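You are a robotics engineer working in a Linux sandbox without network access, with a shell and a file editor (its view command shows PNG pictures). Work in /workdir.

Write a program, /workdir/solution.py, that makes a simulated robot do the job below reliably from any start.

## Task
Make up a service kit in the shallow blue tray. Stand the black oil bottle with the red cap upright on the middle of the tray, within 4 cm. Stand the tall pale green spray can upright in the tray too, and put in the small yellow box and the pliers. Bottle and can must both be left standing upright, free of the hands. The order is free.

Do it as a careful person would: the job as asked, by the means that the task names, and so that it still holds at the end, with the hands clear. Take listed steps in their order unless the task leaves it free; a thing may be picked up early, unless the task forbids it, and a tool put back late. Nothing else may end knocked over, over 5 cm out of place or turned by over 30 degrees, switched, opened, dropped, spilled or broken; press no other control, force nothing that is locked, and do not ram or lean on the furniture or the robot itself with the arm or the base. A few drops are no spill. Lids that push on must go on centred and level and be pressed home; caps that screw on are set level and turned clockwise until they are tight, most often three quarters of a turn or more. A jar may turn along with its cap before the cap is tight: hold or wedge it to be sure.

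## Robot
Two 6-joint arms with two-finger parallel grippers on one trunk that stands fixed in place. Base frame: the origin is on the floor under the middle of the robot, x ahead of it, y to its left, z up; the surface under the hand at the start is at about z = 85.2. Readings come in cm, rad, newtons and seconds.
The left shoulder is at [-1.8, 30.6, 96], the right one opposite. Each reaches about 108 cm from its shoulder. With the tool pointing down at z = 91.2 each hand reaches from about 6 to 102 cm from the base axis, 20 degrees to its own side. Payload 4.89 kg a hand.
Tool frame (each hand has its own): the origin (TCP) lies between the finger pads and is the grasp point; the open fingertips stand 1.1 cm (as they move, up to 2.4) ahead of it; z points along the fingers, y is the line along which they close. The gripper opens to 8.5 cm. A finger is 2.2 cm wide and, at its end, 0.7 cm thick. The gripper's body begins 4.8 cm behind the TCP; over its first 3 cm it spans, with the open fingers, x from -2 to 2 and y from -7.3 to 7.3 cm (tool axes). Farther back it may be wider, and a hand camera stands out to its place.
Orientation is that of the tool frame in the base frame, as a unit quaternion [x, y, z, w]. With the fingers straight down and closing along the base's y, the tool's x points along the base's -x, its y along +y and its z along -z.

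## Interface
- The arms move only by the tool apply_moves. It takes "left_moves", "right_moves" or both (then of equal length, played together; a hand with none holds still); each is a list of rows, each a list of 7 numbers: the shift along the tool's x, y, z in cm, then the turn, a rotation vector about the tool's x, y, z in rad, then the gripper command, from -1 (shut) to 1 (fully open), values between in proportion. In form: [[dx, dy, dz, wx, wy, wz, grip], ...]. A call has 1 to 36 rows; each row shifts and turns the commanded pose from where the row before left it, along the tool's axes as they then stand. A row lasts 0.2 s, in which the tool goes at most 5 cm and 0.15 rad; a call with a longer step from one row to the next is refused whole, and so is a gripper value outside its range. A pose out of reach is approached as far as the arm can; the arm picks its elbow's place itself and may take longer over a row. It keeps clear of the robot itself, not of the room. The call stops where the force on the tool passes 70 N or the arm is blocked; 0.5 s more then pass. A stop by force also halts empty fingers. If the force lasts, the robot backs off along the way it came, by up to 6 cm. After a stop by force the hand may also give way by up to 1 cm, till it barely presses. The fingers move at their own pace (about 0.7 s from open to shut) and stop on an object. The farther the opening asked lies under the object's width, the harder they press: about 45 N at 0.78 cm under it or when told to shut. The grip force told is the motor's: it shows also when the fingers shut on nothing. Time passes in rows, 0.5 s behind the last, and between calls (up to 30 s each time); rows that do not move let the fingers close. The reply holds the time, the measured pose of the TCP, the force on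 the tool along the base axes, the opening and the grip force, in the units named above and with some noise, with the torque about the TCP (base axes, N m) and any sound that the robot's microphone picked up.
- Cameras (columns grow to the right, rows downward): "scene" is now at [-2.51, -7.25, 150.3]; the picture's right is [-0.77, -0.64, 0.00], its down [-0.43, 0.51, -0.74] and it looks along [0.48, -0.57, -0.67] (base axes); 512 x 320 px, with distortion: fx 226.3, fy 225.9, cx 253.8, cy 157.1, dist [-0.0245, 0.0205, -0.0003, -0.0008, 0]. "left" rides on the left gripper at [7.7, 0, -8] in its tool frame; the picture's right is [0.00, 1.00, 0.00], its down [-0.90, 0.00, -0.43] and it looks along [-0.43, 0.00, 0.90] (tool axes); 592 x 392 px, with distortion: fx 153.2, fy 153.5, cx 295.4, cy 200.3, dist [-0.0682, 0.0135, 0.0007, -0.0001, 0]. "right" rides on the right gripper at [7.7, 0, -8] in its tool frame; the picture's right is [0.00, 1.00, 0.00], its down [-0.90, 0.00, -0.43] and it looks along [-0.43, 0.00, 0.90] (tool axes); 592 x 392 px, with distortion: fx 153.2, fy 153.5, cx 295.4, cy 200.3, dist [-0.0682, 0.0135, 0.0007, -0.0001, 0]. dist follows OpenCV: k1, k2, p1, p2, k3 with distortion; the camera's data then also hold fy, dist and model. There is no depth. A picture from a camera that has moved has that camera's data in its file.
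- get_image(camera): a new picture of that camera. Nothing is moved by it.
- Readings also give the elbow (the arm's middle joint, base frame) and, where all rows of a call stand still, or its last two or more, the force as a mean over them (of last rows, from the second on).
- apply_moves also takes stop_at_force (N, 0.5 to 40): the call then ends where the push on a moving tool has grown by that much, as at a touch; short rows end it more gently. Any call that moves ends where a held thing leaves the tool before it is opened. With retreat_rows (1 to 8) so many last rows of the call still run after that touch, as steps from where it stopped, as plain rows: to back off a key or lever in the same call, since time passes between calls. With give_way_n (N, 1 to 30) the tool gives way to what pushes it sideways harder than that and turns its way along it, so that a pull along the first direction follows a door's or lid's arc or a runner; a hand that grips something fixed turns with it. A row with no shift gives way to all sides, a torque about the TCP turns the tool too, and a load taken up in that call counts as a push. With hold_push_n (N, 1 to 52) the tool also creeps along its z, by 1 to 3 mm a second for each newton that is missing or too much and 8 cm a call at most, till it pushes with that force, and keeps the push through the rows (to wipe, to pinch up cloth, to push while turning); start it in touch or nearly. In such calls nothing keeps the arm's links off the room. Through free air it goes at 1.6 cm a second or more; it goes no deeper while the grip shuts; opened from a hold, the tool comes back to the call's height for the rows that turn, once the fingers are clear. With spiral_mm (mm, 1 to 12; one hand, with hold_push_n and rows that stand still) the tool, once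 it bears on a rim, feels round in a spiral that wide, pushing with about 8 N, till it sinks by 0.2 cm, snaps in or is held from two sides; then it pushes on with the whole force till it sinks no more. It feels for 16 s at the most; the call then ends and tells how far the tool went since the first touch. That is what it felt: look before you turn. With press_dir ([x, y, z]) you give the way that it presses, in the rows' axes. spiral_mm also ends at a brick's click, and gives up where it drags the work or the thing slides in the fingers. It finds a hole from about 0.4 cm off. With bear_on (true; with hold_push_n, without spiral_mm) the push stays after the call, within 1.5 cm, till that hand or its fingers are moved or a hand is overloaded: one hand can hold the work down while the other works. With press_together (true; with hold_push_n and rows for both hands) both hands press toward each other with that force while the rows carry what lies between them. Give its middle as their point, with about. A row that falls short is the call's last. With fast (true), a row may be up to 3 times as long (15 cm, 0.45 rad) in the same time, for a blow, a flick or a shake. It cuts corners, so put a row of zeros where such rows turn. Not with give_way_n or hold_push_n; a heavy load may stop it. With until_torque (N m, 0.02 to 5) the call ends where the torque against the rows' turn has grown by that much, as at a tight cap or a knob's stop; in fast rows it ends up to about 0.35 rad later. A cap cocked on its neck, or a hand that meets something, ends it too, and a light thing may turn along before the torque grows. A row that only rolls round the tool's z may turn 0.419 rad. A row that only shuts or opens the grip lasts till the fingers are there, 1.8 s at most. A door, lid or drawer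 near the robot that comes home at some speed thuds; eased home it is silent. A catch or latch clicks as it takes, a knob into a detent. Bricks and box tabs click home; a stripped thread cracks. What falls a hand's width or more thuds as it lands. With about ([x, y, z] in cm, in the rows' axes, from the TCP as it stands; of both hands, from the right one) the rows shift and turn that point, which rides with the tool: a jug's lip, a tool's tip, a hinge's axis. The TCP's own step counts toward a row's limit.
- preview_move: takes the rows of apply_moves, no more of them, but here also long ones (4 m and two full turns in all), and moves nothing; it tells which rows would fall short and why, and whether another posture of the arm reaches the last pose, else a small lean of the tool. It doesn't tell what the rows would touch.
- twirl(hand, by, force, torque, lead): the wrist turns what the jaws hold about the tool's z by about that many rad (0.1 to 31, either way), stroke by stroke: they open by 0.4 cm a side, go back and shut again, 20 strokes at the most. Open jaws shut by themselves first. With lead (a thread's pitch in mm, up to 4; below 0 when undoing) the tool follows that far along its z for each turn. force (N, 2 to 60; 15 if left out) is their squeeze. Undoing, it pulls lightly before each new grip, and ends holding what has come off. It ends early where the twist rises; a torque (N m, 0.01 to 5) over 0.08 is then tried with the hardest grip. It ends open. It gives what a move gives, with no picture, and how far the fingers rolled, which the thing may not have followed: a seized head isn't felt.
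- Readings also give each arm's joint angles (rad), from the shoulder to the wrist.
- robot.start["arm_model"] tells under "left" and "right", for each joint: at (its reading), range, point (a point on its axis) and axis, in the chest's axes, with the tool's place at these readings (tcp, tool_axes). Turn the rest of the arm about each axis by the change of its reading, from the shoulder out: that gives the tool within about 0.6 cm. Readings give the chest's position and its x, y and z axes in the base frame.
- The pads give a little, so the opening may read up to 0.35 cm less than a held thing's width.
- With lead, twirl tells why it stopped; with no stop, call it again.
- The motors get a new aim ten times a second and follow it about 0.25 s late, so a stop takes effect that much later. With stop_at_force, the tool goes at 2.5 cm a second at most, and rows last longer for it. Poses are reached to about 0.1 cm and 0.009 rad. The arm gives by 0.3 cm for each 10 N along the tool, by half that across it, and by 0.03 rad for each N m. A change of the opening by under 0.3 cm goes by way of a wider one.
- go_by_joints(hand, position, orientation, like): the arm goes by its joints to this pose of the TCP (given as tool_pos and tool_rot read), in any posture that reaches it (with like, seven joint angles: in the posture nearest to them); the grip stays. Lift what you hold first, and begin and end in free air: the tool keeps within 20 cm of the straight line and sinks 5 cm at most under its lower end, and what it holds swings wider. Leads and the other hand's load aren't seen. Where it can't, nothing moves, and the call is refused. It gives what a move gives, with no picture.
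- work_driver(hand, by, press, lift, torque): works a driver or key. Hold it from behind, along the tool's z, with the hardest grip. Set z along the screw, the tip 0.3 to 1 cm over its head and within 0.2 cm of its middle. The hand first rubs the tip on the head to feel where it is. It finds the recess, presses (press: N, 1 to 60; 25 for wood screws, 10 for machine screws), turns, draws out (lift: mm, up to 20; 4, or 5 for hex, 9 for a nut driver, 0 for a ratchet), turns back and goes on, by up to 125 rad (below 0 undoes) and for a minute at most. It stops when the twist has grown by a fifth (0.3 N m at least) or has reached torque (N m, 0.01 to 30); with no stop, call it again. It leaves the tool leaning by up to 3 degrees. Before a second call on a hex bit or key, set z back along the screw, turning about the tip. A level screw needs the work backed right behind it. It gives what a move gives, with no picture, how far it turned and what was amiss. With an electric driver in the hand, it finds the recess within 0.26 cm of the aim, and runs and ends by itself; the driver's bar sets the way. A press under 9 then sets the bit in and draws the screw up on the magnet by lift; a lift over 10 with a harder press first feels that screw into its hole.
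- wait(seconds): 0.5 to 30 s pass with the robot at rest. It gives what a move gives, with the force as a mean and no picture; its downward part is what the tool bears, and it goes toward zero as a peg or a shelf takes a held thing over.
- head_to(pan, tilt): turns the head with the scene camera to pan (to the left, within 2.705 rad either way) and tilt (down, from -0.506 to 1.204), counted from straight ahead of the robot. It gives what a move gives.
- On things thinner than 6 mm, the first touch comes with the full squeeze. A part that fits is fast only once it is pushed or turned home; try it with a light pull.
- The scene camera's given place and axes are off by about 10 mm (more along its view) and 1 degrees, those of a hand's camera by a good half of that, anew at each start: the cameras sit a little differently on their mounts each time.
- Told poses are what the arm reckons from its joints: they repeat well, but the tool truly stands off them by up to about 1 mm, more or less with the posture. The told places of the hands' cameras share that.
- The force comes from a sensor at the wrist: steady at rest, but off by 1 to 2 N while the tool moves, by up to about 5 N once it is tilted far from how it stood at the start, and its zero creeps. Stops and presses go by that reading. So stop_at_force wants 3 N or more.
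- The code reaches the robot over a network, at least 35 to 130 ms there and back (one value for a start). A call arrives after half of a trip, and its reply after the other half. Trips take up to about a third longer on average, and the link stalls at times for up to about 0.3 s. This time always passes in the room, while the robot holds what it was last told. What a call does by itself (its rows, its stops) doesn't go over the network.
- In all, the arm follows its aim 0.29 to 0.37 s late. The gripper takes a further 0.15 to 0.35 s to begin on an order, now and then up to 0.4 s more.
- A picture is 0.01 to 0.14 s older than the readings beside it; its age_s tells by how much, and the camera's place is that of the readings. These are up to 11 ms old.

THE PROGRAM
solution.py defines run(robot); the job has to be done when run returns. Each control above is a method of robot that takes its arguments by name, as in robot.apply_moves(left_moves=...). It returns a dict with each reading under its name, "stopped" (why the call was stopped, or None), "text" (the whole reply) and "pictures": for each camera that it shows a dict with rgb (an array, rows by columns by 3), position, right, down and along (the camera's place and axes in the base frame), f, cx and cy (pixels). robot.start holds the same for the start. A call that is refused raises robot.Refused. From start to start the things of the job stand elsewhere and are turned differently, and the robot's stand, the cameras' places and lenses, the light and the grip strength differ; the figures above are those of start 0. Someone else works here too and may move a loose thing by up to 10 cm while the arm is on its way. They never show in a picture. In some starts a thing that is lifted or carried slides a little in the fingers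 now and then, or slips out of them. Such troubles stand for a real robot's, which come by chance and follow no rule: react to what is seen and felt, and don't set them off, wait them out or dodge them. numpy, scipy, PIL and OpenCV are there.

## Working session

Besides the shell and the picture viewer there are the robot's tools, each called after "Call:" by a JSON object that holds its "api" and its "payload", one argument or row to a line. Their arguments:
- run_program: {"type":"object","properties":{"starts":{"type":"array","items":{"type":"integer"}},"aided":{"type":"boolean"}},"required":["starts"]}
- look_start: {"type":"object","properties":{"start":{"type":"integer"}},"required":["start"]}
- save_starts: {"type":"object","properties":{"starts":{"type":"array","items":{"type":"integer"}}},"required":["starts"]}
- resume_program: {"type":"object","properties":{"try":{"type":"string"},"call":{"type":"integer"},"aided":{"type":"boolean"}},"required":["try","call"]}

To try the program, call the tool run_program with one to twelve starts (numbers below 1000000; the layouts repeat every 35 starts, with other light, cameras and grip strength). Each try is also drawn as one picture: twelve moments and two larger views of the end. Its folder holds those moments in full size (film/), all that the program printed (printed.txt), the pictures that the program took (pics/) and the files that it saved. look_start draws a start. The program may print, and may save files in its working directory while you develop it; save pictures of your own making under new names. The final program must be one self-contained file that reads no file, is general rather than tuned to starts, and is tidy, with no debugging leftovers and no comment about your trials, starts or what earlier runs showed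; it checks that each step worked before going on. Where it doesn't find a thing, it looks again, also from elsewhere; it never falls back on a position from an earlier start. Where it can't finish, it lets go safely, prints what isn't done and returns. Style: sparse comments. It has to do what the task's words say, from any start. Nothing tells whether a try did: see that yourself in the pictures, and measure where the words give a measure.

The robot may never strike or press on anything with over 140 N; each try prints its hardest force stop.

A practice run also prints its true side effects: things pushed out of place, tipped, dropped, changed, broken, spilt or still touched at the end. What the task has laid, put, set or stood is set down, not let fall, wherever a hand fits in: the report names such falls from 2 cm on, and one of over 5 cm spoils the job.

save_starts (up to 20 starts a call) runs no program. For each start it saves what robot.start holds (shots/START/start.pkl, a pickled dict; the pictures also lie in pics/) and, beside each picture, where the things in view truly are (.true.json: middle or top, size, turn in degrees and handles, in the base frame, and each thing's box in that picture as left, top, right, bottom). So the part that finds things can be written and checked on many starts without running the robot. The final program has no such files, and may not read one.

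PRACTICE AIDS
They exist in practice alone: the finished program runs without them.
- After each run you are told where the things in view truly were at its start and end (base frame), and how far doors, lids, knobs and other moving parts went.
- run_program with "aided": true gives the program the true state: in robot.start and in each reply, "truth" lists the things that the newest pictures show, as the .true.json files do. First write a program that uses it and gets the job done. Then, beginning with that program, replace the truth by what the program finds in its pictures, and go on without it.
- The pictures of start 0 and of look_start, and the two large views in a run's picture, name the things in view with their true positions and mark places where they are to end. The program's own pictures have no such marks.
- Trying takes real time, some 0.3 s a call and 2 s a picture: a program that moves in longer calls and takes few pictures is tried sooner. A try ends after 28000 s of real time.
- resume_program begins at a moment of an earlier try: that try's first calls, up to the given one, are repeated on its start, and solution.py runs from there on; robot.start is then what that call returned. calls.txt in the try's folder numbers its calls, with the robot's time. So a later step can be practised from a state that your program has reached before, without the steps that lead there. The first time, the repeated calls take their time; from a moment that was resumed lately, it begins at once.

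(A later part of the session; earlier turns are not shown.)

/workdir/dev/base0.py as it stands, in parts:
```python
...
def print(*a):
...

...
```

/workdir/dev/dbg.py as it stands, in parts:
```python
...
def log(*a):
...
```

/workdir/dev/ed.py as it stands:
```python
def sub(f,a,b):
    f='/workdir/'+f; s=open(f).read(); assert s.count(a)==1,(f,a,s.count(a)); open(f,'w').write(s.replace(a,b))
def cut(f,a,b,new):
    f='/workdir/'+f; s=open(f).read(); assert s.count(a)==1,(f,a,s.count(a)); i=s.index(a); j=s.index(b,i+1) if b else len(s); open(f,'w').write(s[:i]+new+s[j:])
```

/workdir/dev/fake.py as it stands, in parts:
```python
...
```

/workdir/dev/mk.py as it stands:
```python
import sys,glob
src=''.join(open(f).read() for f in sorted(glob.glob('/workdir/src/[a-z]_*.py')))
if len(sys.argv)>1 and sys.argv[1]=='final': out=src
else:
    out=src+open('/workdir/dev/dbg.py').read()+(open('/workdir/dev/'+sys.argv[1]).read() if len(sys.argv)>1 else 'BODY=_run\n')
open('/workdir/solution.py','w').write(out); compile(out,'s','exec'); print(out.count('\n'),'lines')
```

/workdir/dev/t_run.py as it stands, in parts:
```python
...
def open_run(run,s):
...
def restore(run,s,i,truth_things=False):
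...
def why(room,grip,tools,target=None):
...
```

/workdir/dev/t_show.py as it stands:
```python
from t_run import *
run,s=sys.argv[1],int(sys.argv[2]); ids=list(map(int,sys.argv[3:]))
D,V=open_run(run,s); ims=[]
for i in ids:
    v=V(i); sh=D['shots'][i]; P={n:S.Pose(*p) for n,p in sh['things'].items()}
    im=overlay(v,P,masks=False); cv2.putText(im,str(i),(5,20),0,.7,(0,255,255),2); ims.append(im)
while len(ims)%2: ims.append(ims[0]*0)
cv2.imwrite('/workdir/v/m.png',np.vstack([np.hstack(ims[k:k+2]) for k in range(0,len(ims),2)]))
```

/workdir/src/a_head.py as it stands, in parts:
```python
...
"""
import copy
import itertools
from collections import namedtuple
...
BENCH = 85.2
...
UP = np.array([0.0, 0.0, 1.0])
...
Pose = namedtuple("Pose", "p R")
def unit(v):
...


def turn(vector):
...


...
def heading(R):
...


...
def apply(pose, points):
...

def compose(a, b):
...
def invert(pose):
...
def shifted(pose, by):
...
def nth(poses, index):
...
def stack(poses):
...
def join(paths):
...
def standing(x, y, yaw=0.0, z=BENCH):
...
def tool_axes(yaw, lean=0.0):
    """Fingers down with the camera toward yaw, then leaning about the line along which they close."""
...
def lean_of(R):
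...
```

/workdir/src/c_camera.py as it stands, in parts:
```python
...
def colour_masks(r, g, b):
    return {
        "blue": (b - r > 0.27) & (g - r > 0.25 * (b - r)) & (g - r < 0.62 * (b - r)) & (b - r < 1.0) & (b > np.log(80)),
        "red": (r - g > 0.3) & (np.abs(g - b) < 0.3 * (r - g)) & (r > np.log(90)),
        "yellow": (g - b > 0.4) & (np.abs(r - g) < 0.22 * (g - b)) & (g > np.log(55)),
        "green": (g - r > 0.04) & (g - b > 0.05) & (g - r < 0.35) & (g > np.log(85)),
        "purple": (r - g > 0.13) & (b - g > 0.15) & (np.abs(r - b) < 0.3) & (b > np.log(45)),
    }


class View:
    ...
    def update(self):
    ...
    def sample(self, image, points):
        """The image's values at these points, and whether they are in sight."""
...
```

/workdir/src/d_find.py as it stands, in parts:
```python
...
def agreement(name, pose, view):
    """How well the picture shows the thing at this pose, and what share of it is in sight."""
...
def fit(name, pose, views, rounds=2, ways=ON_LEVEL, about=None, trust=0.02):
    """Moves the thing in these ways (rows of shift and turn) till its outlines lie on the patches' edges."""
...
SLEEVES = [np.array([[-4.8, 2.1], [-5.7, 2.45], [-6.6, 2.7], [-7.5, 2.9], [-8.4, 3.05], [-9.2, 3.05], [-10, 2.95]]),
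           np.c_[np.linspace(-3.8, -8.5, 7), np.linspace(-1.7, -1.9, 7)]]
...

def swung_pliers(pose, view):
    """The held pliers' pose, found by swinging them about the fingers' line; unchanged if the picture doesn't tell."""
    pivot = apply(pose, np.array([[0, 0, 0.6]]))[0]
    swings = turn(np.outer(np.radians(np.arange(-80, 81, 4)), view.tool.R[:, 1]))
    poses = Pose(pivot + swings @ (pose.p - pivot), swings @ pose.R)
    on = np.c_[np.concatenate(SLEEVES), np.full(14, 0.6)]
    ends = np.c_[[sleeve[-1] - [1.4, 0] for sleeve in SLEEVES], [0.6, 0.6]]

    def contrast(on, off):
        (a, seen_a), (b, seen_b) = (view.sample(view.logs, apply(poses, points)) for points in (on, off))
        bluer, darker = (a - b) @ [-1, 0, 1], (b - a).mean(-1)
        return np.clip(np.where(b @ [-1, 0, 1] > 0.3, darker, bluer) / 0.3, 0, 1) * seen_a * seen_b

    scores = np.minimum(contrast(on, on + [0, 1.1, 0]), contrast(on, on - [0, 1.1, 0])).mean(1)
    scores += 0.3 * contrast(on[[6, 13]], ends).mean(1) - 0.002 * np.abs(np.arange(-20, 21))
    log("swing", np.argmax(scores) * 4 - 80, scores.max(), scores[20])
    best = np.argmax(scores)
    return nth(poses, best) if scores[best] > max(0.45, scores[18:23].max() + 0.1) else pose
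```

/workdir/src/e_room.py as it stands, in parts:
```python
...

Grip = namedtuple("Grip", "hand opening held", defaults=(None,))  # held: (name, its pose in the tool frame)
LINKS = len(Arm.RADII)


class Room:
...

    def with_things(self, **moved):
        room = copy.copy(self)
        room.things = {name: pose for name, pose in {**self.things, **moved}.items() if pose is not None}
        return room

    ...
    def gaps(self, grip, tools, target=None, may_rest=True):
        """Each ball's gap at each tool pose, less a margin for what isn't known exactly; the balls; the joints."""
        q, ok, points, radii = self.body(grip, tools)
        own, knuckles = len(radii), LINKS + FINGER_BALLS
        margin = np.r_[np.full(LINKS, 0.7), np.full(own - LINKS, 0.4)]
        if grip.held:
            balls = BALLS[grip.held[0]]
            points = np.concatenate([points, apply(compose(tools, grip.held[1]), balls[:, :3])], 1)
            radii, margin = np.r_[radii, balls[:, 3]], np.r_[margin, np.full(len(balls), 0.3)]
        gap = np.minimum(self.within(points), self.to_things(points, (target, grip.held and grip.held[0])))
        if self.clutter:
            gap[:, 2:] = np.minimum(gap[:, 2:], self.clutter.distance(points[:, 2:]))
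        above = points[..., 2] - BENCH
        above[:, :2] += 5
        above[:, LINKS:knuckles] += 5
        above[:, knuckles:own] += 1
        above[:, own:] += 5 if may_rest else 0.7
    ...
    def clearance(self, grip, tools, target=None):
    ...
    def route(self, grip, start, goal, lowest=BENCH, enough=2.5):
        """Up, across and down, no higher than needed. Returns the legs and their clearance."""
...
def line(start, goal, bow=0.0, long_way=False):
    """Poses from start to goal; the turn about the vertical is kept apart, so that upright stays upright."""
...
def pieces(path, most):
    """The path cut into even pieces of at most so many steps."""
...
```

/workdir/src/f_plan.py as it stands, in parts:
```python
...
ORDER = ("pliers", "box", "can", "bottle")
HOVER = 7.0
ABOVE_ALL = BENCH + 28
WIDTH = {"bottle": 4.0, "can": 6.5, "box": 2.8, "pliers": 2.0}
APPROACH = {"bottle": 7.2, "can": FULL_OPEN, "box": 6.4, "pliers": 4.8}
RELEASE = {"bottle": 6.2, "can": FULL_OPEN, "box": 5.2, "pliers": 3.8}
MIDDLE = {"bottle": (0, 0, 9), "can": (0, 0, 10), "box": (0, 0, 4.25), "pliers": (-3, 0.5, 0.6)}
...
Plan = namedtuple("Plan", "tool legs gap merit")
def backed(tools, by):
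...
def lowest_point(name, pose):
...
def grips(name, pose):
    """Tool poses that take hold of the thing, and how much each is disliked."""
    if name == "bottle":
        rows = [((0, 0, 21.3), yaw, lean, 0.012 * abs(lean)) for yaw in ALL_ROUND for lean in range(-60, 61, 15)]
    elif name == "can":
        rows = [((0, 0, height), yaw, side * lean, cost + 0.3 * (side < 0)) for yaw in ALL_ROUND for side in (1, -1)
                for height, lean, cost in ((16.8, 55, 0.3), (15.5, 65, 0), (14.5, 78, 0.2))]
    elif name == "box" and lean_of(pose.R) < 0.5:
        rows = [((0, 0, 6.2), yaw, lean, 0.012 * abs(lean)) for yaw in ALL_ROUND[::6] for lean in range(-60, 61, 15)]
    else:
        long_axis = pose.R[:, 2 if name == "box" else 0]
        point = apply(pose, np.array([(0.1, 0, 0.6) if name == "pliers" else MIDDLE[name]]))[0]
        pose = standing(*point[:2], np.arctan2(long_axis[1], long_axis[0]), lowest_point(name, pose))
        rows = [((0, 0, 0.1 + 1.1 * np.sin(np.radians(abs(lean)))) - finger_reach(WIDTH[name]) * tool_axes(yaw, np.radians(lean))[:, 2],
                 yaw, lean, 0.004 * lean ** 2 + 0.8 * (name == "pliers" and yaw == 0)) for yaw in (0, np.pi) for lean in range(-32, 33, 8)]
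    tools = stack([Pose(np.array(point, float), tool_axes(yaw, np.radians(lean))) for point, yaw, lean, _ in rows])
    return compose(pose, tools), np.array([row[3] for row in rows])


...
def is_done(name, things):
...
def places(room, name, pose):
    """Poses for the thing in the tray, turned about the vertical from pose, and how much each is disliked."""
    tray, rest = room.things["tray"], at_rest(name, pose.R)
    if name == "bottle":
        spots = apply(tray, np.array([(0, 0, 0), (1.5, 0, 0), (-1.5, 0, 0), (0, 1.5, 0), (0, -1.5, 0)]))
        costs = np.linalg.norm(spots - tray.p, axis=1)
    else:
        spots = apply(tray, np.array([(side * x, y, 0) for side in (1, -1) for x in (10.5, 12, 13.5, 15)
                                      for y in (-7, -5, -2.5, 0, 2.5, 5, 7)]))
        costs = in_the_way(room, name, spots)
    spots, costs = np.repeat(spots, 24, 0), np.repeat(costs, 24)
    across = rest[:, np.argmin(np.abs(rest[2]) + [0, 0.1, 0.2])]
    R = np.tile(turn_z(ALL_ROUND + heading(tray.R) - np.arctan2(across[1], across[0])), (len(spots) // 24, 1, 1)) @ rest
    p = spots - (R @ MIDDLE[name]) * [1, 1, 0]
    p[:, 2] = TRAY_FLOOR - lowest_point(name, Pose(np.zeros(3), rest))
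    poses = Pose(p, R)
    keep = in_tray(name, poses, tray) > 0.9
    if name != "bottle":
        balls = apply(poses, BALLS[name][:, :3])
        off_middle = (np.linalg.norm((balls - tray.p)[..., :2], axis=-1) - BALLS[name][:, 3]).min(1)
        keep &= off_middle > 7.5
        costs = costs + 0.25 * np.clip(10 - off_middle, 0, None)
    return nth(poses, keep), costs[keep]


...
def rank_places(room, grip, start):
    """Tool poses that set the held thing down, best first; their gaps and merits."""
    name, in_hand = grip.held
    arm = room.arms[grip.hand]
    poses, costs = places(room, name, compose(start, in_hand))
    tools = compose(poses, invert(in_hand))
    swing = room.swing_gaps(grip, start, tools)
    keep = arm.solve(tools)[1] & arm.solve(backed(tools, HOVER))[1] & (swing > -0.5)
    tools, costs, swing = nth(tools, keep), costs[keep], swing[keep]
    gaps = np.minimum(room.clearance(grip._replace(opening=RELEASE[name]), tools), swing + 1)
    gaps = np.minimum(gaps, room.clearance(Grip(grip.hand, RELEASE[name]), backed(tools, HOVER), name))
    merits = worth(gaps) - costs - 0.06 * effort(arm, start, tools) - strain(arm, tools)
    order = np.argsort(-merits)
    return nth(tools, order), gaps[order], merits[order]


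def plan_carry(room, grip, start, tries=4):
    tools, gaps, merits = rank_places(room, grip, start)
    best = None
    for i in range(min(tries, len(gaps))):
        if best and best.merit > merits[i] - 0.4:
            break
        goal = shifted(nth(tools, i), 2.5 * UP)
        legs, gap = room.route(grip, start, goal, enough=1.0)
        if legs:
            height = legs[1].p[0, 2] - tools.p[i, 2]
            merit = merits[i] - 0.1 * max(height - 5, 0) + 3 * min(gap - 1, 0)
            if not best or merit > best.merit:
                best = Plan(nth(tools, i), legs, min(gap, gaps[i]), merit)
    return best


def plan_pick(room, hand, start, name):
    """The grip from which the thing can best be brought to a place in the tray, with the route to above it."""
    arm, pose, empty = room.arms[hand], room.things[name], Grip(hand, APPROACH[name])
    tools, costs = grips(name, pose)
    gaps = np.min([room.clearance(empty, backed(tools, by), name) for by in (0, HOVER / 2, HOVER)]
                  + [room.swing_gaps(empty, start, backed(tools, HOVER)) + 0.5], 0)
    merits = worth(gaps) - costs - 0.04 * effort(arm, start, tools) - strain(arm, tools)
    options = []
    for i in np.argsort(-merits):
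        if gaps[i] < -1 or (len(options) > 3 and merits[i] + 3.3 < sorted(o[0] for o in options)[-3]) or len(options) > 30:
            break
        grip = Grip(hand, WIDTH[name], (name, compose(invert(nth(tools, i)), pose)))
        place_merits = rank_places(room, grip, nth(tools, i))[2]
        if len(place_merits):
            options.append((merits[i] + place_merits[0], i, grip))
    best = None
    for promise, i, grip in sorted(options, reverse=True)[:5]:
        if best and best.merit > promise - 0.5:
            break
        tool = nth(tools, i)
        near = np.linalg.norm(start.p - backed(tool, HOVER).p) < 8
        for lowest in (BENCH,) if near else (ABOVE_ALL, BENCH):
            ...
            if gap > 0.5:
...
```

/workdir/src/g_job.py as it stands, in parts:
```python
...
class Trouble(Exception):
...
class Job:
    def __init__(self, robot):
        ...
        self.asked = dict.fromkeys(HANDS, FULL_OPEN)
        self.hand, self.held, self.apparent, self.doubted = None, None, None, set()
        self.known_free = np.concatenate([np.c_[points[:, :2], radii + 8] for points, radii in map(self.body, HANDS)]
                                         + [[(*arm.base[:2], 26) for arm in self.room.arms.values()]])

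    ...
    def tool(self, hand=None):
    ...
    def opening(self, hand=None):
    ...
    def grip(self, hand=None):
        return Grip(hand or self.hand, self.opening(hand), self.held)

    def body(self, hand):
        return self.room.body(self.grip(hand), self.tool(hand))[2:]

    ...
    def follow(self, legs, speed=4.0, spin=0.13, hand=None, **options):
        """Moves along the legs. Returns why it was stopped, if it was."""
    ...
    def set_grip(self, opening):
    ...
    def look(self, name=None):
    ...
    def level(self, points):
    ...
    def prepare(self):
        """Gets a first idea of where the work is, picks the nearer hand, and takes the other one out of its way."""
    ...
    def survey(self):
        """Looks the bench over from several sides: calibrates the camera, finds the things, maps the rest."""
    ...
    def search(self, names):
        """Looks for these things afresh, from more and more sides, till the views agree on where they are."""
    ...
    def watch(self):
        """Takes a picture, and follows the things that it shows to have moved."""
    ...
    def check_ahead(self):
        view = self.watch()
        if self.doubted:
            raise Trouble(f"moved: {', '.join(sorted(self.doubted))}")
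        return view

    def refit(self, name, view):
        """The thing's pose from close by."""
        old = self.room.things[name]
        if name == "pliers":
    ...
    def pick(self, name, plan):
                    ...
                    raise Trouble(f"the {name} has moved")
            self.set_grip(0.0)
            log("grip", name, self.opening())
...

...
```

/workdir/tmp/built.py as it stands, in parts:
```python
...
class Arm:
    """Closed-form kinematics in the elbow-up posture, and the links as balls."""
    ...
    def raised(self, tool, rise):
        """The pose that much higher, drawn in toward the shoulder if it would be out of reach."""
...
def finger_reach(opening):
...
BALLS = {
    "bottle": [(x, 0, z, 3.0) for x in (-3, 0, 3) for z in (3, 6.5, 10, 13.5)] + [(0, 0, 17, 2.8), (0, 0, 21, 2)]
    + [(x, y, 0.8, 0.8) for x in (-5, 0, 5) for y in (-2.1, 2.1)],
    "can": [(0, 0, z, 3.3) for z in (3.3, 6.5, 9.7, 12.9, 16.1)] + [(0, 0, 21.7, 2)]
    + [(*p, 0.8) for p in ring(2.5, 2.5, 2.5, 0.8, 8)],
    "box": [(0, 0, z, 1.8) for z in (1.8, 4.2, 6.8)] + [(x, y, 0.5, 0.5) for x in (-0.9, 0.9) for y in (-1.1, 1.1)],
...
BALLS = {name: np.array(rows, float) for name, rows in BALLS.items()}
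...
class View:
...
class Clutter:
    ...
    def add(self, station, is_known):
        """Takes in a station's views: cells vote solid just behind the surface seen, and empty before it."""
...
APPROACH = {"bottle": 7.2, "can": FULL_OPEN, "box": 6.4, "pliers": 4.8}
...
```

```bash
cd /workdir/dev; cp -r ../src ../tmp/src_014; cat > /tmp/e.py <<'EOF'
import sys; sys.path.insert(0,'/workdir/dev')
from ed import *
sub('src/c_camera.py','''"red": (r - g > 0.3) & (np.abs(g - b) < 0.3 * (r - g)) & (r > np.log(90)),''',
 '''"red": (r - g > 0.3) & (np.abs(g - b) < 0.3 * (r - g)) & (r > np.log(np.where(r - g > 0.65, 50, 90))),''')

cut('src/d_find.py','def swung_pliers',None,'''def sagging(in_hand, droop):
    """The pliers' pose in the tool frame once their handles have swung down by that much."""
    pivot = apply(in_hand, np.array([[0, 0, 0.6]]))[0]
    R = turn(np.multiply.outer(droop, unit(np.cross(UP, in_hand.R[:, 0]))))
    return Pose(pivot + R @ (in_hand.p - pivot), R @ in_hand.R)


def droop_of(in_hand, view):
    """How far the held pliers' handles hang down; 0 if the picture doesn't tell."""
    droops = np.arange(0, 1.7, 0.07)
    poses = compose(view.tool, sagging(in_hand, droops))
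    on = np.c_[np.concatenate(SLEEVES), np.full(14, 0.6)]
    ends = np.c_[[sleeve[-1] - [1.4, 0] for sleeve in SLEEVES], [0.6, 0.6]]

    def contrast(on, off):
        (a, seen_a), (b, seen_b) = (view.sample(view.logs, apply(poses, points)) for points in (on, off))
        bluer, darker = (a - b) @ [-1, 0, 1], (b - a).mean(-1)
        return np.clip(np.where(b @ [-1, 0, 1] > 0.3, darker, bluer) / 0.3, 0, 1) * seen_a * seen_b

    scores = np.minimum(contrast(on, on + [0, 1.1, 0]), contrast(on, on - [0, 1.1, 0])).mean(1)
    scores += 0.3 * contrast(on[[6, 13]], ends).mean(1)
    log("droop", droops[scores.argmax()], scores.max(), scores[:4].max())
    return droops[scores.argmax()] if scores.max() > max(0.45, scores[:4].max() + 0.1) else 0.0


def slide_of(name, pose, view):
    """How far the held thing shows lower than this pose."""
    drops = np.arange(0, 4.1, 0.25)
    scores = np.array([agreement(name, shifted(pose, -drop * UP), view)[0] for drop in drops])
    log("slide", name, drops[scores.argmax()], scores.max(), scores[:2].max())
    return drops[scores.argmax()] if scores.max() > max(0.6, scores[:2].max() + 0.03) else 0.0
''')

sub('src/e_room.py','''Grip = namedtuple("Grip", "hand opening held", defaults=(None,))  # held: (name, its pose in the tool frame)
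LINKS = len(Arm.RADII)
''','''Grip = namedtuple("Grip", "hand opening held droop", defaults=(None, 0.0))  # held: (name, its pose in the tool frame)
LINKS = len(Arm.RADII)


def load_balls(grip):
    """The held thing's balls in the tool frame. Pliers that have begun to droop may go on."""
    name, in_hand = grip.held
    poses = sagging(in_hand, np.linspace(grip.droop, 1.5, 3)) if grip.droop else in_hand
    points = apply(poses, BALLS[name][:, :3]).reshape(-1, 3)
    return np.c_[points, np.resize(BALLS[name][:, 3], len(points))]
''')
sub('src/e_room.py','''            balls = BALLS[grip.held[0]]
            points = np.concatenate([points, apply(compose(tools, grip.held[1]), balls[:, :3])], 1)
''','''            balls = load_balls(grip)
            points = np.concatenate([points, apply(tools, balls[:, :3])], 1)
''')
cut('src/e_room.py','    def with_things','    def body','')
sub('src/a_head.py','import copy\n','')

f='src/f_plan.py'
cut(f,'''    else:
        long_axis''','    tools = stack','''    else:
        flat = name == "pliers"
        long_axis = pose.R[:, 0 if flat else 2]
        point = apply(pose, np.array([(0.1, 0, 0.6) if flat else MIDDLE[name]]))[0]
        pose = standing(*point[:2], np.arctan2(long_axis[1], long_axis[0]), lowest_point(name, pose) + (0.1 if flat else 0.6))
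        rows = [(1.1 * np.sin(np.radians(abs(lean))) * UP - finger_reach(WIDTH[name]) * tool_axes(yaw, np.radians(lean))[:, 2], yaw, lean,
                 0.06 * abs(lean) + 0.002 * lean ** 2 + 0.8 * (yaw == 0) if flat else 0.012 * abs(lean))
                for yaw in (0, np.pi) for lean in np.arange(-4, 5) * (8 if flat else 11)]
''')
sub(f,'''for x in (10.5, 12, 13.5, 15)
                                      for y in (-7, -5, -2.5, 0, 2.5, 5, 7)]))''','''for x in (9, 10.5, 12, 13.5, 15)
                                      for y in (-7, -5, -2.5, 0, 2.5, 5, 7)]))''')
sub(f,'''        keep &= off_middle > 7.5
''','''        keep &= (off_middle > 7.5) | is_done("bottle", room.things)
''')
sub(f,'''room.clearance(grip._replace(opening=RELEASE[name]), tools)''','''room.clearance(Grip(grip.hand, RELEASE[name], grip.held), tools)''')
cut(f,'def plan_carry','def plan_pick','''def descent(grip, tool):
    """The last stretch to the pose that sets the thing down. Hanging pliers land on their handles and are laid over."""
    if not grip.droop:
        return line(shifted(tool, 2.5 * UP), tool)
    angles = np.linspace(grip.droop, 0, 8)[:, None]
    arc = HANDLES * ((np.cos(angles) - 1) * (tool.R @ grip.held[1].R[:, 0]) + np.sin(angles) * UP)
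    return Pose(tool.p + np.r_[[(*arc[0, :2], HANDLES + 2)], arc], np.tile(tool.R, (9, 1, 1)))


def plan_to(room, grip, start, tool, gap=np.inf, merit=0.0):
    """The way by which the held thing is set down with the tool at this pose."""
    down = descent(grip, tool)
    legs, way = room.route(grip, start, nth(down, 0), enough=1.0)
    if not legs:
        return None
    way = min(way, room.clearance(Grip(grip.hand, grip.opening), down, grip.held[0]).min() + 0.5)
    height = legs[1].p[0, 2] - tool.p[2]
    return Plan(tool, legs, min(gap, way), merit - 0.1 * max(height - 5, 0) + 3 * min(way - 1, 0))


def plan_carry(room, grip, start, tries=6):
    tools, gaps, merits = rank_places(room, grip, start)
    best = None
    for i in range(min(tries, len(gaps))):
        if best and best.merit > merits[i] - 0.4:
            break
        plan = plan_to(room, grip, start, nth(tools, i), gaps[i], merits[i])
        if plan and (not best or plan.merit > best.merit):
            best = plan
    return best


''')
sub(f,'ABOVE_ALL = BENCH + 28\n','ABOVE_ALL = BENCH + 28\nHANDLES = 10.0\n')

f='src/g_job.py'
sub(f,'''        self.hand, self.held, self.apparent, self.doubted = None, None, None, set()
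''','''        self.hand = self.held = self.apparent = None
        self.droop = self.tare = 0.0
        self.doubted, self.dropped = set(), set()
''')
sub(f,'''        return Grip(hand or self.hand, self.opening(hand), self.held)
''','''        return Grip(hand or self.hand, self.opening(hand), self.held, self.droop)

    def upward_force(self):
        return self.state[f"{self.hand}_ft_force"][2]
''')
cut(f,'''            self.set_grip(0.0)''',None,'''            self.tare = self.upward_force()
            self.set_grip(0.0)
            log("grip", name, self.opening(), self.state[f"{self.hand}_grip_force"])
            if abs(self.opening() - WIDTH[name]) > 0.8:
                raise Trouble(f"the fingers missed the {name}")
        except Trouble:
            self.doubted.add(name)
            self.let_go(name)
            raise
        pose = self.room.things[name]
        self.held = name, compose(invert(self.tool()), pose)
        if name != "pliers":
            self.apparent = compose(invert(self.tool()), fit(name, pose, [self.look()], ways=np.eye(6)[:3], trust=0.3))
        self.carry([line(self.tool(), shifted(self.tool(), UP))], speed=0.5)

    def let_go(self, name):
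        self.set_grip(max(RELEASE[name], self.asked[self.hand]))
        self.held, self.droop = None, 0.0
        self.follow([line(self.tool(), backed(self.tool(), HOVER))], speed=1.5)

    # ---- setting down

    def carry(self, legs, **options):
        """Moves with the thing in the hand. Returns why it was stopped, if it was."""
        name, in_hand = self.held
        stopped = self.follow(legs, **options)
        self.room.things[name] = compose(self.tool(), in_hand)
        if "left the tool" in str(stopped) or self.opening() < WIDTH[name] - 1.0:
            spot = apply(self.room.things[name], np.array([MIDDLE[name]]))[0]
            self.room.things[name] = standing(*spot[:2], z=self.level(spot))
            self.doubted.add(name)
            self.dropped.add(name)
            if self.opening() > 0.5 and self.tare - self.upward_force() > 1.8:
                self.lower()
            self.let_go(name)
            raise Trouble(f"the {name} slipped out")
        return stopped

    def lower(self):
        """Goes straight down till what hangs in the fingers bears on something."""
        self.follow([line(self.tool(), shifted(self.tool(), (BENCH + 2 - self.tool().p[2]) * UP))], speed=0.3, stop_at_force=4)

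    def shifted_in_hand(self):
        """Looks at the held thing, and follows it if it has slid or swung in the fingers."""
        (name, in_hand), tool, view = self.held, self.tool(), self.watch()
        if name == "pliers":
            last, self.droop = self.droop, droop_of(in_hand, view) or self.droop
            return abs(self.droop - last) > 0.2
        slide = slide_of(name, compose(tool, self.apparent), view) * -UP @ tool.R
        self.held, self.apparent = (name, shifted(in_hand, slide)), shifted(self.apparent, slide)
        return slide.any()

    def set_down(self, plan, early):
        """Carries out the plan and lets go. False if something changed on the way, or the touch came too early."""
        name = self.held[0]
        log("carry", plan.gap, plan.tool.p, plan.legs[1].p[0, 2] - plan.tool.p[2])
        for piece in (piece for leg in plan.legs for piece in pieces(leg, 9)):
            stopped = self.carry([piece], speed=2.5, spin=0.1)
            if self.shifted_in_hand() or self.doubted or stopped:
                return False
        path = join([descent(self.grip(), plan.tool), stack([shifted(plan.tool, -2 * UP)])])
        self.carry([path], speed=0.5 if self.droop else 0.25, stop_at_force=8 if self.droop else 4)
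        log("down", self.tool().p - plan.tool.p)
        if self.tool().p[2] > plan.tool.p[2] + early:
            self.carry([line(self.tool(), shifted(self.tool(), 1.5 * UP))], speed=1.0)
            return False
        self.room.things[name] = compose(plan.tool, self.held[1])
        self.dropped.discard(name)
        self.let_go(name)
        self.watch()
        return True

    def place(self, name, origin):
        """Sets the held thing down in the tray, or else back where it came from."""
        for attempt in range(10):
            self.shifted_in_hand()
            self.doubted.clear()
            plan = plan_carry(self.room, self.grip(), self.tool()) if attempt < 7 else None
            if plan and plan.gap > -1.5:
                if self.set_down(plan, 0.8 if attempt < 2 else 2.8):
                    return
                continue
            plan = plan_to(self.room, self.grip(), self.tool(), compose(origin, invert(self.held[1])))
            if not plan or self.set_down(plan, 4.0):
                break
        if self.held:
            self.lower()
            self.let_go(name)
        self.doubted.add(name)
        raise Trouble(f"no way to set the {name} down in the tray")

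    # ---- the whole

    def undone(self):
        return [name for name in ORDER if name in self.dropped or not is_done(name, self.room.things)]

    def next_plan(self, least_gap):
        options = []
        for name in self.undone():
            plan = name in self.room.things and plan_pick(self.room, self.hand, self.tool(), name)
            if plan:
                options.append((plan.gap, name, plan))
                if plan.gap > 0.2:
                    break
        log("options", [(n, round(g, 1), np.round(p.tool.R[:, 2], 1).tolist()) for g, n, p in options])
        return max(options)[1:] if options and max(options)[0] > least_gap else (None, None)

    def work(self):
        self.prepare()
        self.survey()
        if "tray" not in self.room.things:
            raise Trouble("the tray is nowhere to be seen")
        dead_ends = 0
        for _ in range(20):
            try:
                log("things", {n: np.round([*p.p, heading(p.R), lean_of(p.R)], 2).tolist() for n, p in self.room.things.items()})
                if self.doubted or not self.undone():
                    self.search(self.doubted or self.room.things)
                    continue_check = None
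                if not self.undone():
                    return
                name, plan = self.next_plan(-0.3 - 0.6 * dead_ends)
                if plan:
                    self.pick(name, plan)
                    self.place(name, compose(shifted(self.tool(), -UP), self.held[1]))
                elif dead_ends < 3:
                    dead_ends += 1
                    self.doubted.update(self.undone())
                else:
                    break
            except Trouble as trouble:
                log("TROUBLE", trouble)
        raise Trouble("no way to go on")

    def withdraw(self):
        if self.held:
            self.lower()
            self.let_go(self.held[0])
        if self.hand:
            top = self.room.arms[self.hand].raised(self.tool(), max(ABOVE_ALL - self.tool().p[2], 0))
            self.follow([line(self.tool(), top)], speed=1.0, stop_at_force=10)


def run(robot):
    job = Job(robot)
    try:
        job.work()
    except (Trouble, robot.Refused) as trouble:
        print(f"Stopped: {trouble}.")
        job.withdraw()
    log("things", {n: np.round([*p.p, heading(p.R), lean_of(p.R)], 2).tolist() for n, p in job.room.things.items()})
    undone = job.undone()
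    print(f"Not set down in the tray as asked: {', '.join(undone)}." if undone else "The kit is complete.")
''')
sub(f,'''                if self.doubted or not self.undone():
                    self.search(self.doubted or self.room.things)
                    continue_check = None
                if not self.undone():
                    return
''','''                if self.doubted:
                    self.search(self.doubted)
                if not self.undone():
                    self.search(self.room.things)
                    if not self.undone():
                        return
''')
EOF
python /tmp/e.py && python mk.py && cat lib.py && cat > /tmp/a.py <<'EOF'
import sys; sys.path.insert(0,'/workdir/dev')
from t_run import *
S.log=lambda *a:print(*[np.round(x,2) if not isinstance(x,str) else x for x in a],end=' | ')
for run,s in (('014',1),('014',3),('014',5),('014',9),('013',1),('013',5),('013',9)):
    try: D,V=open_run(run,s)
    except Exception as e: print(e); continue
    last=None; print('\n==',run,s)
    for i,sh in enumerate(D['shots']):
        h=sh.get('held')
        if not h: last=None; continue
        v=V(i); name=h[0]
        if last!=name:
            ih=S.Pose(*h[1]); last=name; print('\n ',name,i,end=': ')
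            if name!='pliers':
                P=S.compose(v.tool,ih); q=S.fit(name,P,[v],ways=np.eye(6)[:3],trust=.3); ap=S.compose(S.invert(v.tool),q); print(np.round(q.p-P.p,1),end=' ')
        if name=='pliers': S.droop_of(ih,v)
        else: S.slide_of(name,S.compose(v.tool,ap),v)
EOF
python /tmp/a.py | sed 's/slide [a-z]* //g; s/droop //g'
```

```text
1591 lines
import sys,types,glob,os
sys.path[:0]=['/workdir','/workdir/dev']
def build(skip=()):
    return ''.join(open(f).read() for f in sorted(glob.glob('/workdir/src/[a-z]_*.py')) if os.path.basename(f)[0] not in skip)
open('/workdir/tmp/built.py','w').write(build())
sys.path.insert(0,'/workdir/tmp')
import built as S
from data import *
import numpy as np,cv2,time,pickle
from mont import mont
from scipy.spatial.transform import Rotation
def tool_of(d,h): return S.Pose(np.array(d[h+'_tool_pos'],float),Rotation.from_quat(d[h+'_tool_rot']).as_matrix())
def views_of(D,fix=None):
    h=D['shots'][0]['cam']; cam=S.Camera(D['start']['pictures'][h],tool_of(D['start'],h))
    if fix is not None: cam.fix=fix; cam.calibrated=True
    V=[S.View(cam,p,8.5) for p in [D['start']['pictures'][h]]+D['shots']]
    T=truth(D); mid=np.mean([T[n]['centre'] for n in('motor oil bottle','parts cleaner can','parts cleaner can','blue parts tray')],0)
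    return cam,V,T,mid
def dots(view,box,s,pts,gam=.7):
    x0,y0,x1,y1=box
    im=cv2.resize(np.ascontiguousarray(view.rgb[y0:y1,x0:x1,::-1]),None,fx=s,fy=s,interpolation=cv2.INTER_CUBIC)
    im=(255*(im/255.)**gam).astype(np.uint8)
    for P,c in pts:
        for u in view.project(np.array(P,float)):
            cv2.circle(im,(int((u[0]-x0+.5)*s),int((u[1]-y0+.5)*s)),1,c,-1)
    return im

== 014 1

  pliers 26: 0.0 1.26 1.26 | 0.0 1.24 1.24 | 0.0 1.26 1.26 | 0.0 1.19 1.19 | 0.21 0.92 0.92 | 0.0 1.09 1.09 | 0.0 0.97 0.97 | 0.0 0.98 0.98 | 0.0 0.97 0.97 | 0.0 0.97 0.97 | 
  can 40: [0.  0.2 0.3] 0.0 0.94 0.94 | 0.0 0.94 0.94 | 0.0 0.94 0.94 | 0.0 0.94 0.94 | 0.0 0.92 0.92 | 0.0 0.93 0.93 | 
  box 59: [ 0.2  0.1 -0.2] 0.0 0.97 0.97 | 0.0 0.98 0.98 | 0.0 0.97 0.97 | 0.0 0.97 0.97 | 0.0 0.97 0.97 | 
  bottle 68: [ 0.1 -0.  -0.8] 0.0 0.96 0.96 | 0.0 0.97 0.97 | 0.0 0.97 0.97 | 0.0 0.97 0.97 | 0.0 0.97 0.97 | 0.0 0.97 0.97 | 0.0 0.98 0.98 | 0.0 0.98 0.98 | 0.0 0.98 0.98 | 0.0 0.98 0.98 | 0.0 0.98 0.98 | 0.0 0.98 0.98 | 
== 014 3

  pliers 20: 0.0 1.15 1.15 | 0.0 1.13 1.13 | 0.0 1.03 1.03 | 0.0 1.0 1.0 | 0.0 1.05 1.05 | 0.0 1.1 1.1 | 0.0 1.02 1.02 | 
  box 33: [ 0.   0.  -0.3] 0.0 0.97 0.97 | 0.0 0.96 0.96 | 
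  can 41: [-0.1  0.1  0.5] 0.0 0.96 0.96 | 0.0 0.97 0.97 | 
  can 49: [-0.   0.1  0.5] 0.0 0.97 0.97 | 0.0 0.97 0.97 | 0.0 0.97 0.97 | 0.0 0.96 0.96 | 0.0 0.95 0.95 | 0.0 0.95 0.95 | 
  bottle 59: [ 0.3 -0.  -0.8] 0.0 0.96 0.96 | 0.0 0.97 0.97 | 0.0 0.96 0.96 | 0.0 0.97 0.97 | 0.0 0.95 0.95 | 0.0 0.83 0.83 | 0.25 0.35 0.35 | 0.25 0.3 0.3 | 0.25 0.35 0.35 | 0.25 0.27 0.27 | 0.0 0.39 0.39 | 
== 014 5

  pliers 20: 0.0 1.3 1.3 | 0.0 1.25 1.25 | 0.84 1.3 0.18 | 0.84 1.29 0.19 | 1.19 1.27 0.19 | 1.19 1.25 0.19 | 1.4 1.3 0.23 | 
== 014 9

  pliers 20: 0.0 1.26 1.26 | 0.0 1.2 1.2 | 0.0 1.23 1.23 | 0.14 1.29 1.29 | 0.07 1.04 1.04 | 1.61 1.29 0.91 | 1.61 1.22 0.85 | 
  box 33: [0.  0.  0.1] 0.0 0.97 0.97 | 0.0 0.96 0.96 | 0.0 0.96 0.96 | 0.0 0.96 0.96 | 0.0 0.95 0.95 | 0.0 0.96 0.96 | 0.25 0.97 0.97 | 1.0 0.94 0.91 | 1.0 0.94 0.91 | 0.75 0.96 0.93 | 0.0 0.97 0.97 | 0.5 0.96 0.95 | 0.0 0.98 0.98 | 0.0 0.98 0.98 | 
  can 52: [0.  0.3 0.4] 0.0 0.97 0.97 | 0.0 0.97 0.97 | 0.0 0.97 0.97 | 0.0 0.97 0.97 | 0.0 0.97 0.97 | 0.0 0.97 0.97 | 
  bottle 62: [ 0.   0.5 -0.9] 0.0 0.96 0.96 | 0.25 0.96 0.96 | 0.25 0.96 0.96 | 0.25 0.9 0.9 | 0.0 0.93 0.93 | 0.0 0.92 0.92 | 
== 013 1

  pliers 20: 0.0 0.53 0.53 | 0.0 0.54 0.54 | 0.0 0.45 0.45 | 0.28 0.44 0.39 | 0.49 0.44 0.39 | 
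  box 31: [-0.   0.2  0.3] 0.0 0.96 0.96 | 0.0 0.97 0.97 | 0.0 0.97 0.97 | 0.5 0.97 0.95 | 0.5 0.97 0.96 | 
== 013 5

  box 29: [-0.  -0.1 -0.1] 0.0 0.96 0.96 | 0.0 0.97 0.97 | 0.5 0.96 0.96 | 0.25 0.98 0.98 | 0.25 0.98 0.98 | 
== 013 9
```

```bash
cd /workdir/dev; grep -n "SLID\|^swing" ../runs/014_start9/log.txt | cut -c1-150; python t_show.py 014 9 23 24 25 26 39 40
```

```text
53:swing 4 1.28 1.23
56:swing 0 1.21 1.21
60:swing 0 1.21 1.21
63:swing -4 1.3 1.11
66:swing -4 1.08 0.96
68:#56 pic 25 right SLID pliers [0.0, 0.1, -0.3]
69:swing -4 1.13 0.81
72:swing -4 0.98 0.74
196:#138 pic 63 right SLID bottle [-0.1, 0.0, -0.3]; SLID lid [-0.1, -0.0, -0.3]
200:#140 pic 64 right SLID bottle [-0.1, -0.1, -0.3]; SLID lid [0.0, -0.0, -0.3]
206:#144 pic 66 right SLID bottle [-0.1, 0.1, -0.3]; SLID lid [-0.0, -0.0, -0.3]
```

View /workdir/v/m.png

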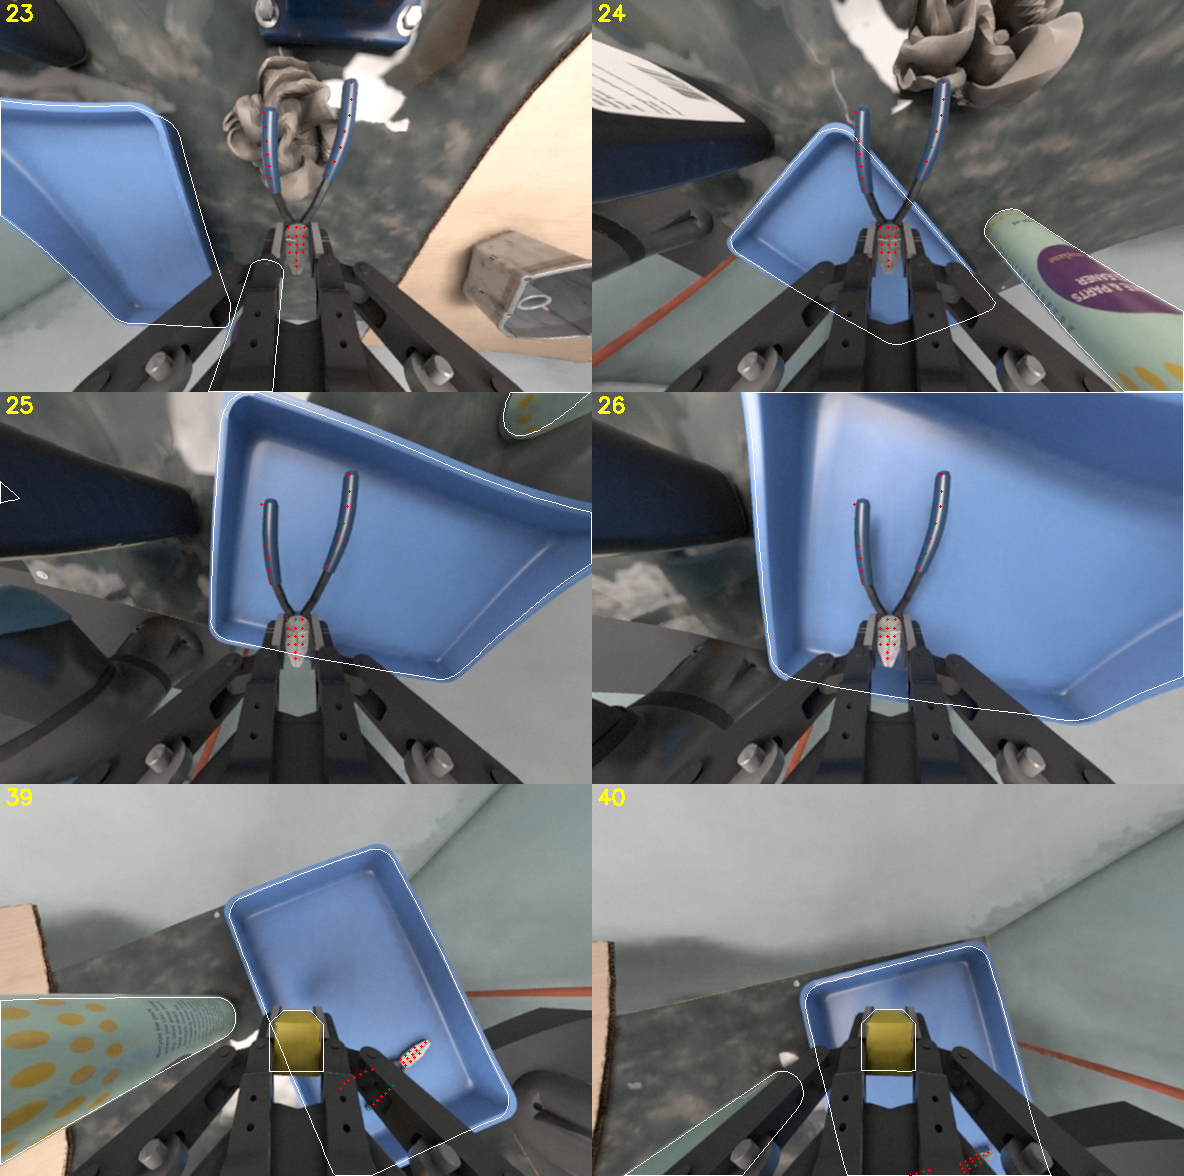

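```bash
cd /workdir/dev; cp /tmp/a.py t_hold.py; cat > /tmp/e.py <<'EOF'
import sys; sys.path.insert(0,'/workdir/dev')
from ed import *
f='src/d_find.py'
sub(f,'''bluer, darker = (a - b) @ [-1, 0, 1], (b - a).mean(-1)''','''bluer, darker = (a - b) @ [-1, 0, 1], (b - a).mean(-1) * (a @ [-1, 0, 1] > 0.15)''')
sub(f,'max(0.45, scores[:4].max() + 0.1)','max(0.45, scores[:4].max() + 0.3)')
sub(f,'scores[:2].max() + 0.03','scores[:2].max() + 0.04')
sub('src/g_job.py','stack([shifted(plan.tool, -2 * UP)])','stack([shifted(plan.tool, -3.5 * UP)])')
EOF
python /tmp/e.py; python t_hold.py | grep pliers | sed 's/slide [a-z]* //g; s/droop //g'
cat > /tmp/a.py <<'EOF'
import sys; sys.path.insert(0,'/workdir/dev')
from t_run import *
for pic in (37,55,70):
    j,D,V=restore('014',3,pic); room=j.room; n='box'; t=time.time()
    p=S.plan_pick(room,j.hand,j.tool(),n); print(time.time()-t)
    e=S.Grip(j.hand,S.APPROACH[n]); g=S.Grip(j.hand,S.WIDTH[n],(n,S.compose(S.invert(p.tool),room.things[n])))
    c=S.plan_carry(room,g,S.shifted(p.tool,S.UP))
    print(pic,'gap %.1f'%p.gap,'z',np.round(p.tool.R[:,2],1),'-> z',np.round(c.tool.R[:,2],1),np.round(c.tool.p),'h %.0f'%(c.legs[1].p[0,2]-c.tool.p[2]))
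    print('   grasp',why(room,e,S.stack([S.backed(p.tool,b) for b in(0,3.5,7)]),n)); print('   carry',why(room,g,S.join(c.legs))); print('   place',why(room,g._replace(opening=S.RELEASE[n]),c.tool))
j,D,V=restore('014',5,22); j.droop=.84; t=time.time(); c=S.plan_carry(j.room,j.grip(),j.tool()); print(c.gap,c.tool.p,[np.round(l.p[[0,-1]]).tolist() for l in c.legs],np.round(S.descent(j.grip(),c.tool).p,1),time.time()-t)
EOF
python /tmp/a.py; python t_find.py 2>&1 | tail -12
```

```text
  pliers 26: 0.0 1.26 1.26 | 0.0 1.24 1.24 | 0.0 1.26 1.26 | 0.0 1.19 1.19 | 0.21 0.92 0.92 | 0.0 1.09 1.09 | 0.0 0.97 0.97 | 0.0 0.98 0.98 | 0.0 0.97 0.97 | 0.0 0.97 0.97 | 
  pliers 20: 0.0 1.15 1.15 | 0.0 1.13 1.13 | 0.0 1.03 1.03 | 0.0 1.0 1.0 | 0.0 1.05 1.05 | 0.0 1.1 1.1 | 0.0 1.02 1.02 | 
  pliers 20: 0.0 1.3 1.3 | 0.0 1.25 1.25 | 0.84 1.3 0.18 | 0.84 1.29 0.19 | 1.19 1.27 0.19 | 1.19 1.25 0.19 | 1.4 1.3 0.17 | 
  pliers 20: 0.0 1.26 1.26 | 0.0 1.2 1.2 | 0.0 1.23 1.23 | 0.14 1.29 1.29 | 0.07 1.04 1.04 | 1.61 1.0 0.91 | 1.61 1.0 0.85 | 
  pliers 20: 0.0 0.53 0.53 | 0.0 0.52 0.52 | 0.35 0.44 0.43 | 0.28 0.44 0.39 | 0.49 0.44 0.39 | 
1.343151330947876
37 gap 1.1 z [-0.2 -0.7 -0.7] -> z [-0.6 -0.4 -0.7] [ 38. -66.  89.] h 5
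   grasp gap 3.8 step 0/3 ball 33 at [ 40. -22.  90.] [('box', 3.2), ('bench', 4.5)] q [ 0.5  0.2  2.   1.7  2.  -0.6]
   carry gap 1.2 step 29/33 ball 0 at [ 14. -31.  96.] [('bench', 10.8), ('tray', 11.2)] q [-0.6  0.1  2.1  1.8  2.3 -1. ]
   place gap 1.1 step 0/1 ball 22 at [ 39. -69.  88.] [('tray', 2.2), ('bench', 2.8)] q [-0.6  0.2  2.1  2.   2.3 -1. ]
1.6516153812408447
55 gap 0.1 z [-0.2 -0.7 -0.7] -> z [-0.3 -0.6 -0.7] [ 28. -63.  89.] h 5
   grasp gap 3.8 step 0/3 ball 33 at [ 40. -22.  90.] [('box', 3.2), ('bench', 4.5)] q [ 0.5  0.2  2.   1.7  2.  -0.6]
   carry gap 0.1 step 25/29 ball 36 at [ 36. -61.  99.] [('can', 2.0), ('tray', 13.5)] q [-0.6 -0.3  2.6  2.5  2.3 -1.8]
   place gap 0.1 step 0/1 ball 24 at [ 25. -62.  88.] [('tray', 1.2), ('bench', 2.8)] q [-0.6 -0.1  2.7  2.8  2.3 -1.8]
2.850586175918579
70 gap -0.4 z [-0.2 -0.7 -0.7] -> z [-0.6  0.3 -0.7] [ 40. -39.  89.] h 5
   grasp gap 3.8 step 0/3 ball 33 at [ 40. -22.  90.] [('box', 3.2), ('bench', 4.5)] q [ 0.5  0.2  2.   1.7  2.  -0.6]
   carry gap 0.0 step 22/23 ball 59 at [ 36. -37.  90.] [('tray', 2.1), ('bench', 4.7)] q [-0.4  0.2  2.   1.4  1.5  0.1]
   place gap -0.4 step 0/1 ball 24 at [ 40. -36.  88.] [('tray', 0.7), ('bench', 2.8)] q [-0.4  0.2  2.   1.5  1.5  0.1]
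1.9478493690490721 [ 31.69557304 -55.7993781   88.17      ] [[[74.0, -58.0, 97.0], [74.0, -58.0, 105.0]], [[74.0, -58.0, 105.0], [35.0, -55.0, 105.0]], [[35.0, -55.0, 105.0], [35.0, -55.0, 100.0]]] [[ 34.9 -54.9 100.2]
 [ 34.9 -54.9  95.6]
 [ 34.1 -55.1  94.8]
 [ 33.4 -55.3  93.8]
 [ 32.8 -55.5  92.8]
 [ 32.3 -55.6  91.7]
 [ 32.  -55.7  90.5]
 [ 31.8 -55.8  89.4]
 [ 31.7 -55.8  88.2]] 2.9582550525665283
1 tray NONE 0.0s | bottle NONE 0.0s | can NONE 0.0s | box NONE 0.0s | pliers 80.44  48° snan 2.5s
4 tray NONE 0.0s | bottle NONE 0.0s | can NONE 0.0s | box NONE 0.0s | pliers 82.29  48° snan 2.7s
6 tray NONE 0.0s | bottle NONE 0.0s | can NONE 0.0s | box NONE 0.0s | pliers 74.32 -15° snan 2.3s
9 tray NONE 0.0s | bottle NONE 0.0s | can NONE 0.0s | box NONE 0.0s | pliers 90.03  48° snan 2.5s
10 tray NONE 0.0s | bottle NONE 0.0s | can NONE 0.0s | box NONE 0.0s | pliers 72.73 -127° snan 2.6s
13 tray NONE 0.0s | bottle NONE 0.0s | can NONE 0.0s | box NONE 0.0s | pliers 74.50  48° snan 2.4s
15 tray NONE 0.0s | bottle NONE 0.0s | can NONE 0.0s | box NONE 0.0s | pliers 77.25 -42° snan 2.6s
21 tray NONE 0.0s | bottle NONE 0.0s | can NONE 0.0s | box NONE 0.0s | pliers 62.87 -107° snan 2.5s
24 tray NONE 0.0s | bottle NONE 0.0s | can NONE 0.0s | box NONE 0.0s | pliers 83.81 -42° snan 2.4s
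28 tray NONE 0.0s | bottle NONE 0.0s | can NONE 0.0s | box NONE 0.0s | pliers 83.14 -124° snan 2.0s
30 tray NONE 0.0s | bottle NONE 0.0s | can NONE 0.0s | box NONE 0.0s | pliers 75.14  49° snan 2.6s
34 tray NONE 0.0s | bottle NONE 0.0s | can NONE 0.0s | box NONE 0.0s | pliers 76.21 -86° snan 2.7s
```

```bash
cd /workdir/dev; python - <<'EOF'
from ed import *
sub('dev/lib.py','''    if fix is not None: cam.fix=fix; cam.calibrated=True
''','''    [S.View(cam,p,8.5) for p in D['shots'][:5]]
    if fix is not None: cam.fix=fix; cam.calibrated=True
''')
EOF
python t_find.py 2>&1 | tail -12; python mk.py
```

```text
1 tray 0.09   0° s5.94 1.2s | bottle 0.18  -1° s3.53 0.4s | can 0.40   0° s4.14 1.6s | box 0.21   2° s2.84 0.4s | pliers 0.15   1° s1.40 1.9s
4 tray 0.17   0° s6.35 1.2s | bottle 0.09  -2° s3.79 0.5s | can 0.17  -0° s5.17 1.4s | box 0.06   4° s3.39 0.5s | pliers 0.27   1° s1.47 1.4s
6 tray 0.36  -0° s5.88 1.1s | bottle 0.18  -0° s3.25 0.4s | can 0.25   0° s4.74 1.3s | box 0.18  14° s1.40 0.2s | pliers 0.28  -0° s1.44 1.4s
9 tray 0.12  -0° s6.66 0.9s | bottle 0.18  -3° s4.76 0.4s | can 0.05   0° s4.65 1.4s | box 0.04  35° s1.99 0.4s | pliers 0.21   3° s1.31 1.7s
10 tray 0.24   0° s6.75 1.2s | bottle 0.21  -1° s3.28 0.8s | can 0.20   0° s3.88 1.4s | box 0.27   6° s5.00 0.7s | pliers 0.05   2° s1.57 1.5s
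13 tray 0.15   0° s6.28 1.3s | bottle 0.12   1° s2.59 0.5s | can 0.03   0° s4.20 1.6s | box 0.06  -1° s3.86 0.8s | pliers 0.16   1° s1.49 1.3s
15 tray 0.29   0° s5.52 0.8s | bottle 0.22  -1° s1.27 0.2s | can 0.18   0° s4.67 1.0s | box 0.22   2° s3.54 0.5s | pliers 0.03   1° s1.88 1.3s
21 tray 0.17   0° s5.03 1.2s | bottle 0.03  -1° s4.16 0.5s | can 0.05  -0° s4.27 1.5s | box 0.18  -2° s4.10 0.9s | pliers 0.09  -0° s1.64 1.5s
24 tray 0.09  -0° s6.12 1.4s | bottle 0.07  -2° s5.27 0.5s | can 0.06  -0° s4.93 1.7s | box 0.16  -1° s4.78 0.7s | pliers 0.20   2° s1.79 1.7s
28 tray 0.31   0° s5.74 1.2s | bottle 0.15   0° s3.69 0.5s | can 0.24  -0° s4.98 1.9s | box 0.19   2° s2.73 0.4s | pliers 0.23  -0° s1.73 1.7s
30 tray 0.31  -0° s3.99 0.7s | bottle 0.04  -1° s2.72 0.2s | can 0.38  -0° s3.55 0.8s | box 0.16   3° s2.97 0.5s | pliers 0.13   1° s1.71 1.4s
34 tray 0.13   0° s6.03 1.1s | bottle 0.19  -0° s2.75 0.4s | can 0.24  -0° s4.58 1.9s | box 0.22   1° s2.42 0.7s | pliers 0.29  -0° s1.80 1.9s
1591 lines
```

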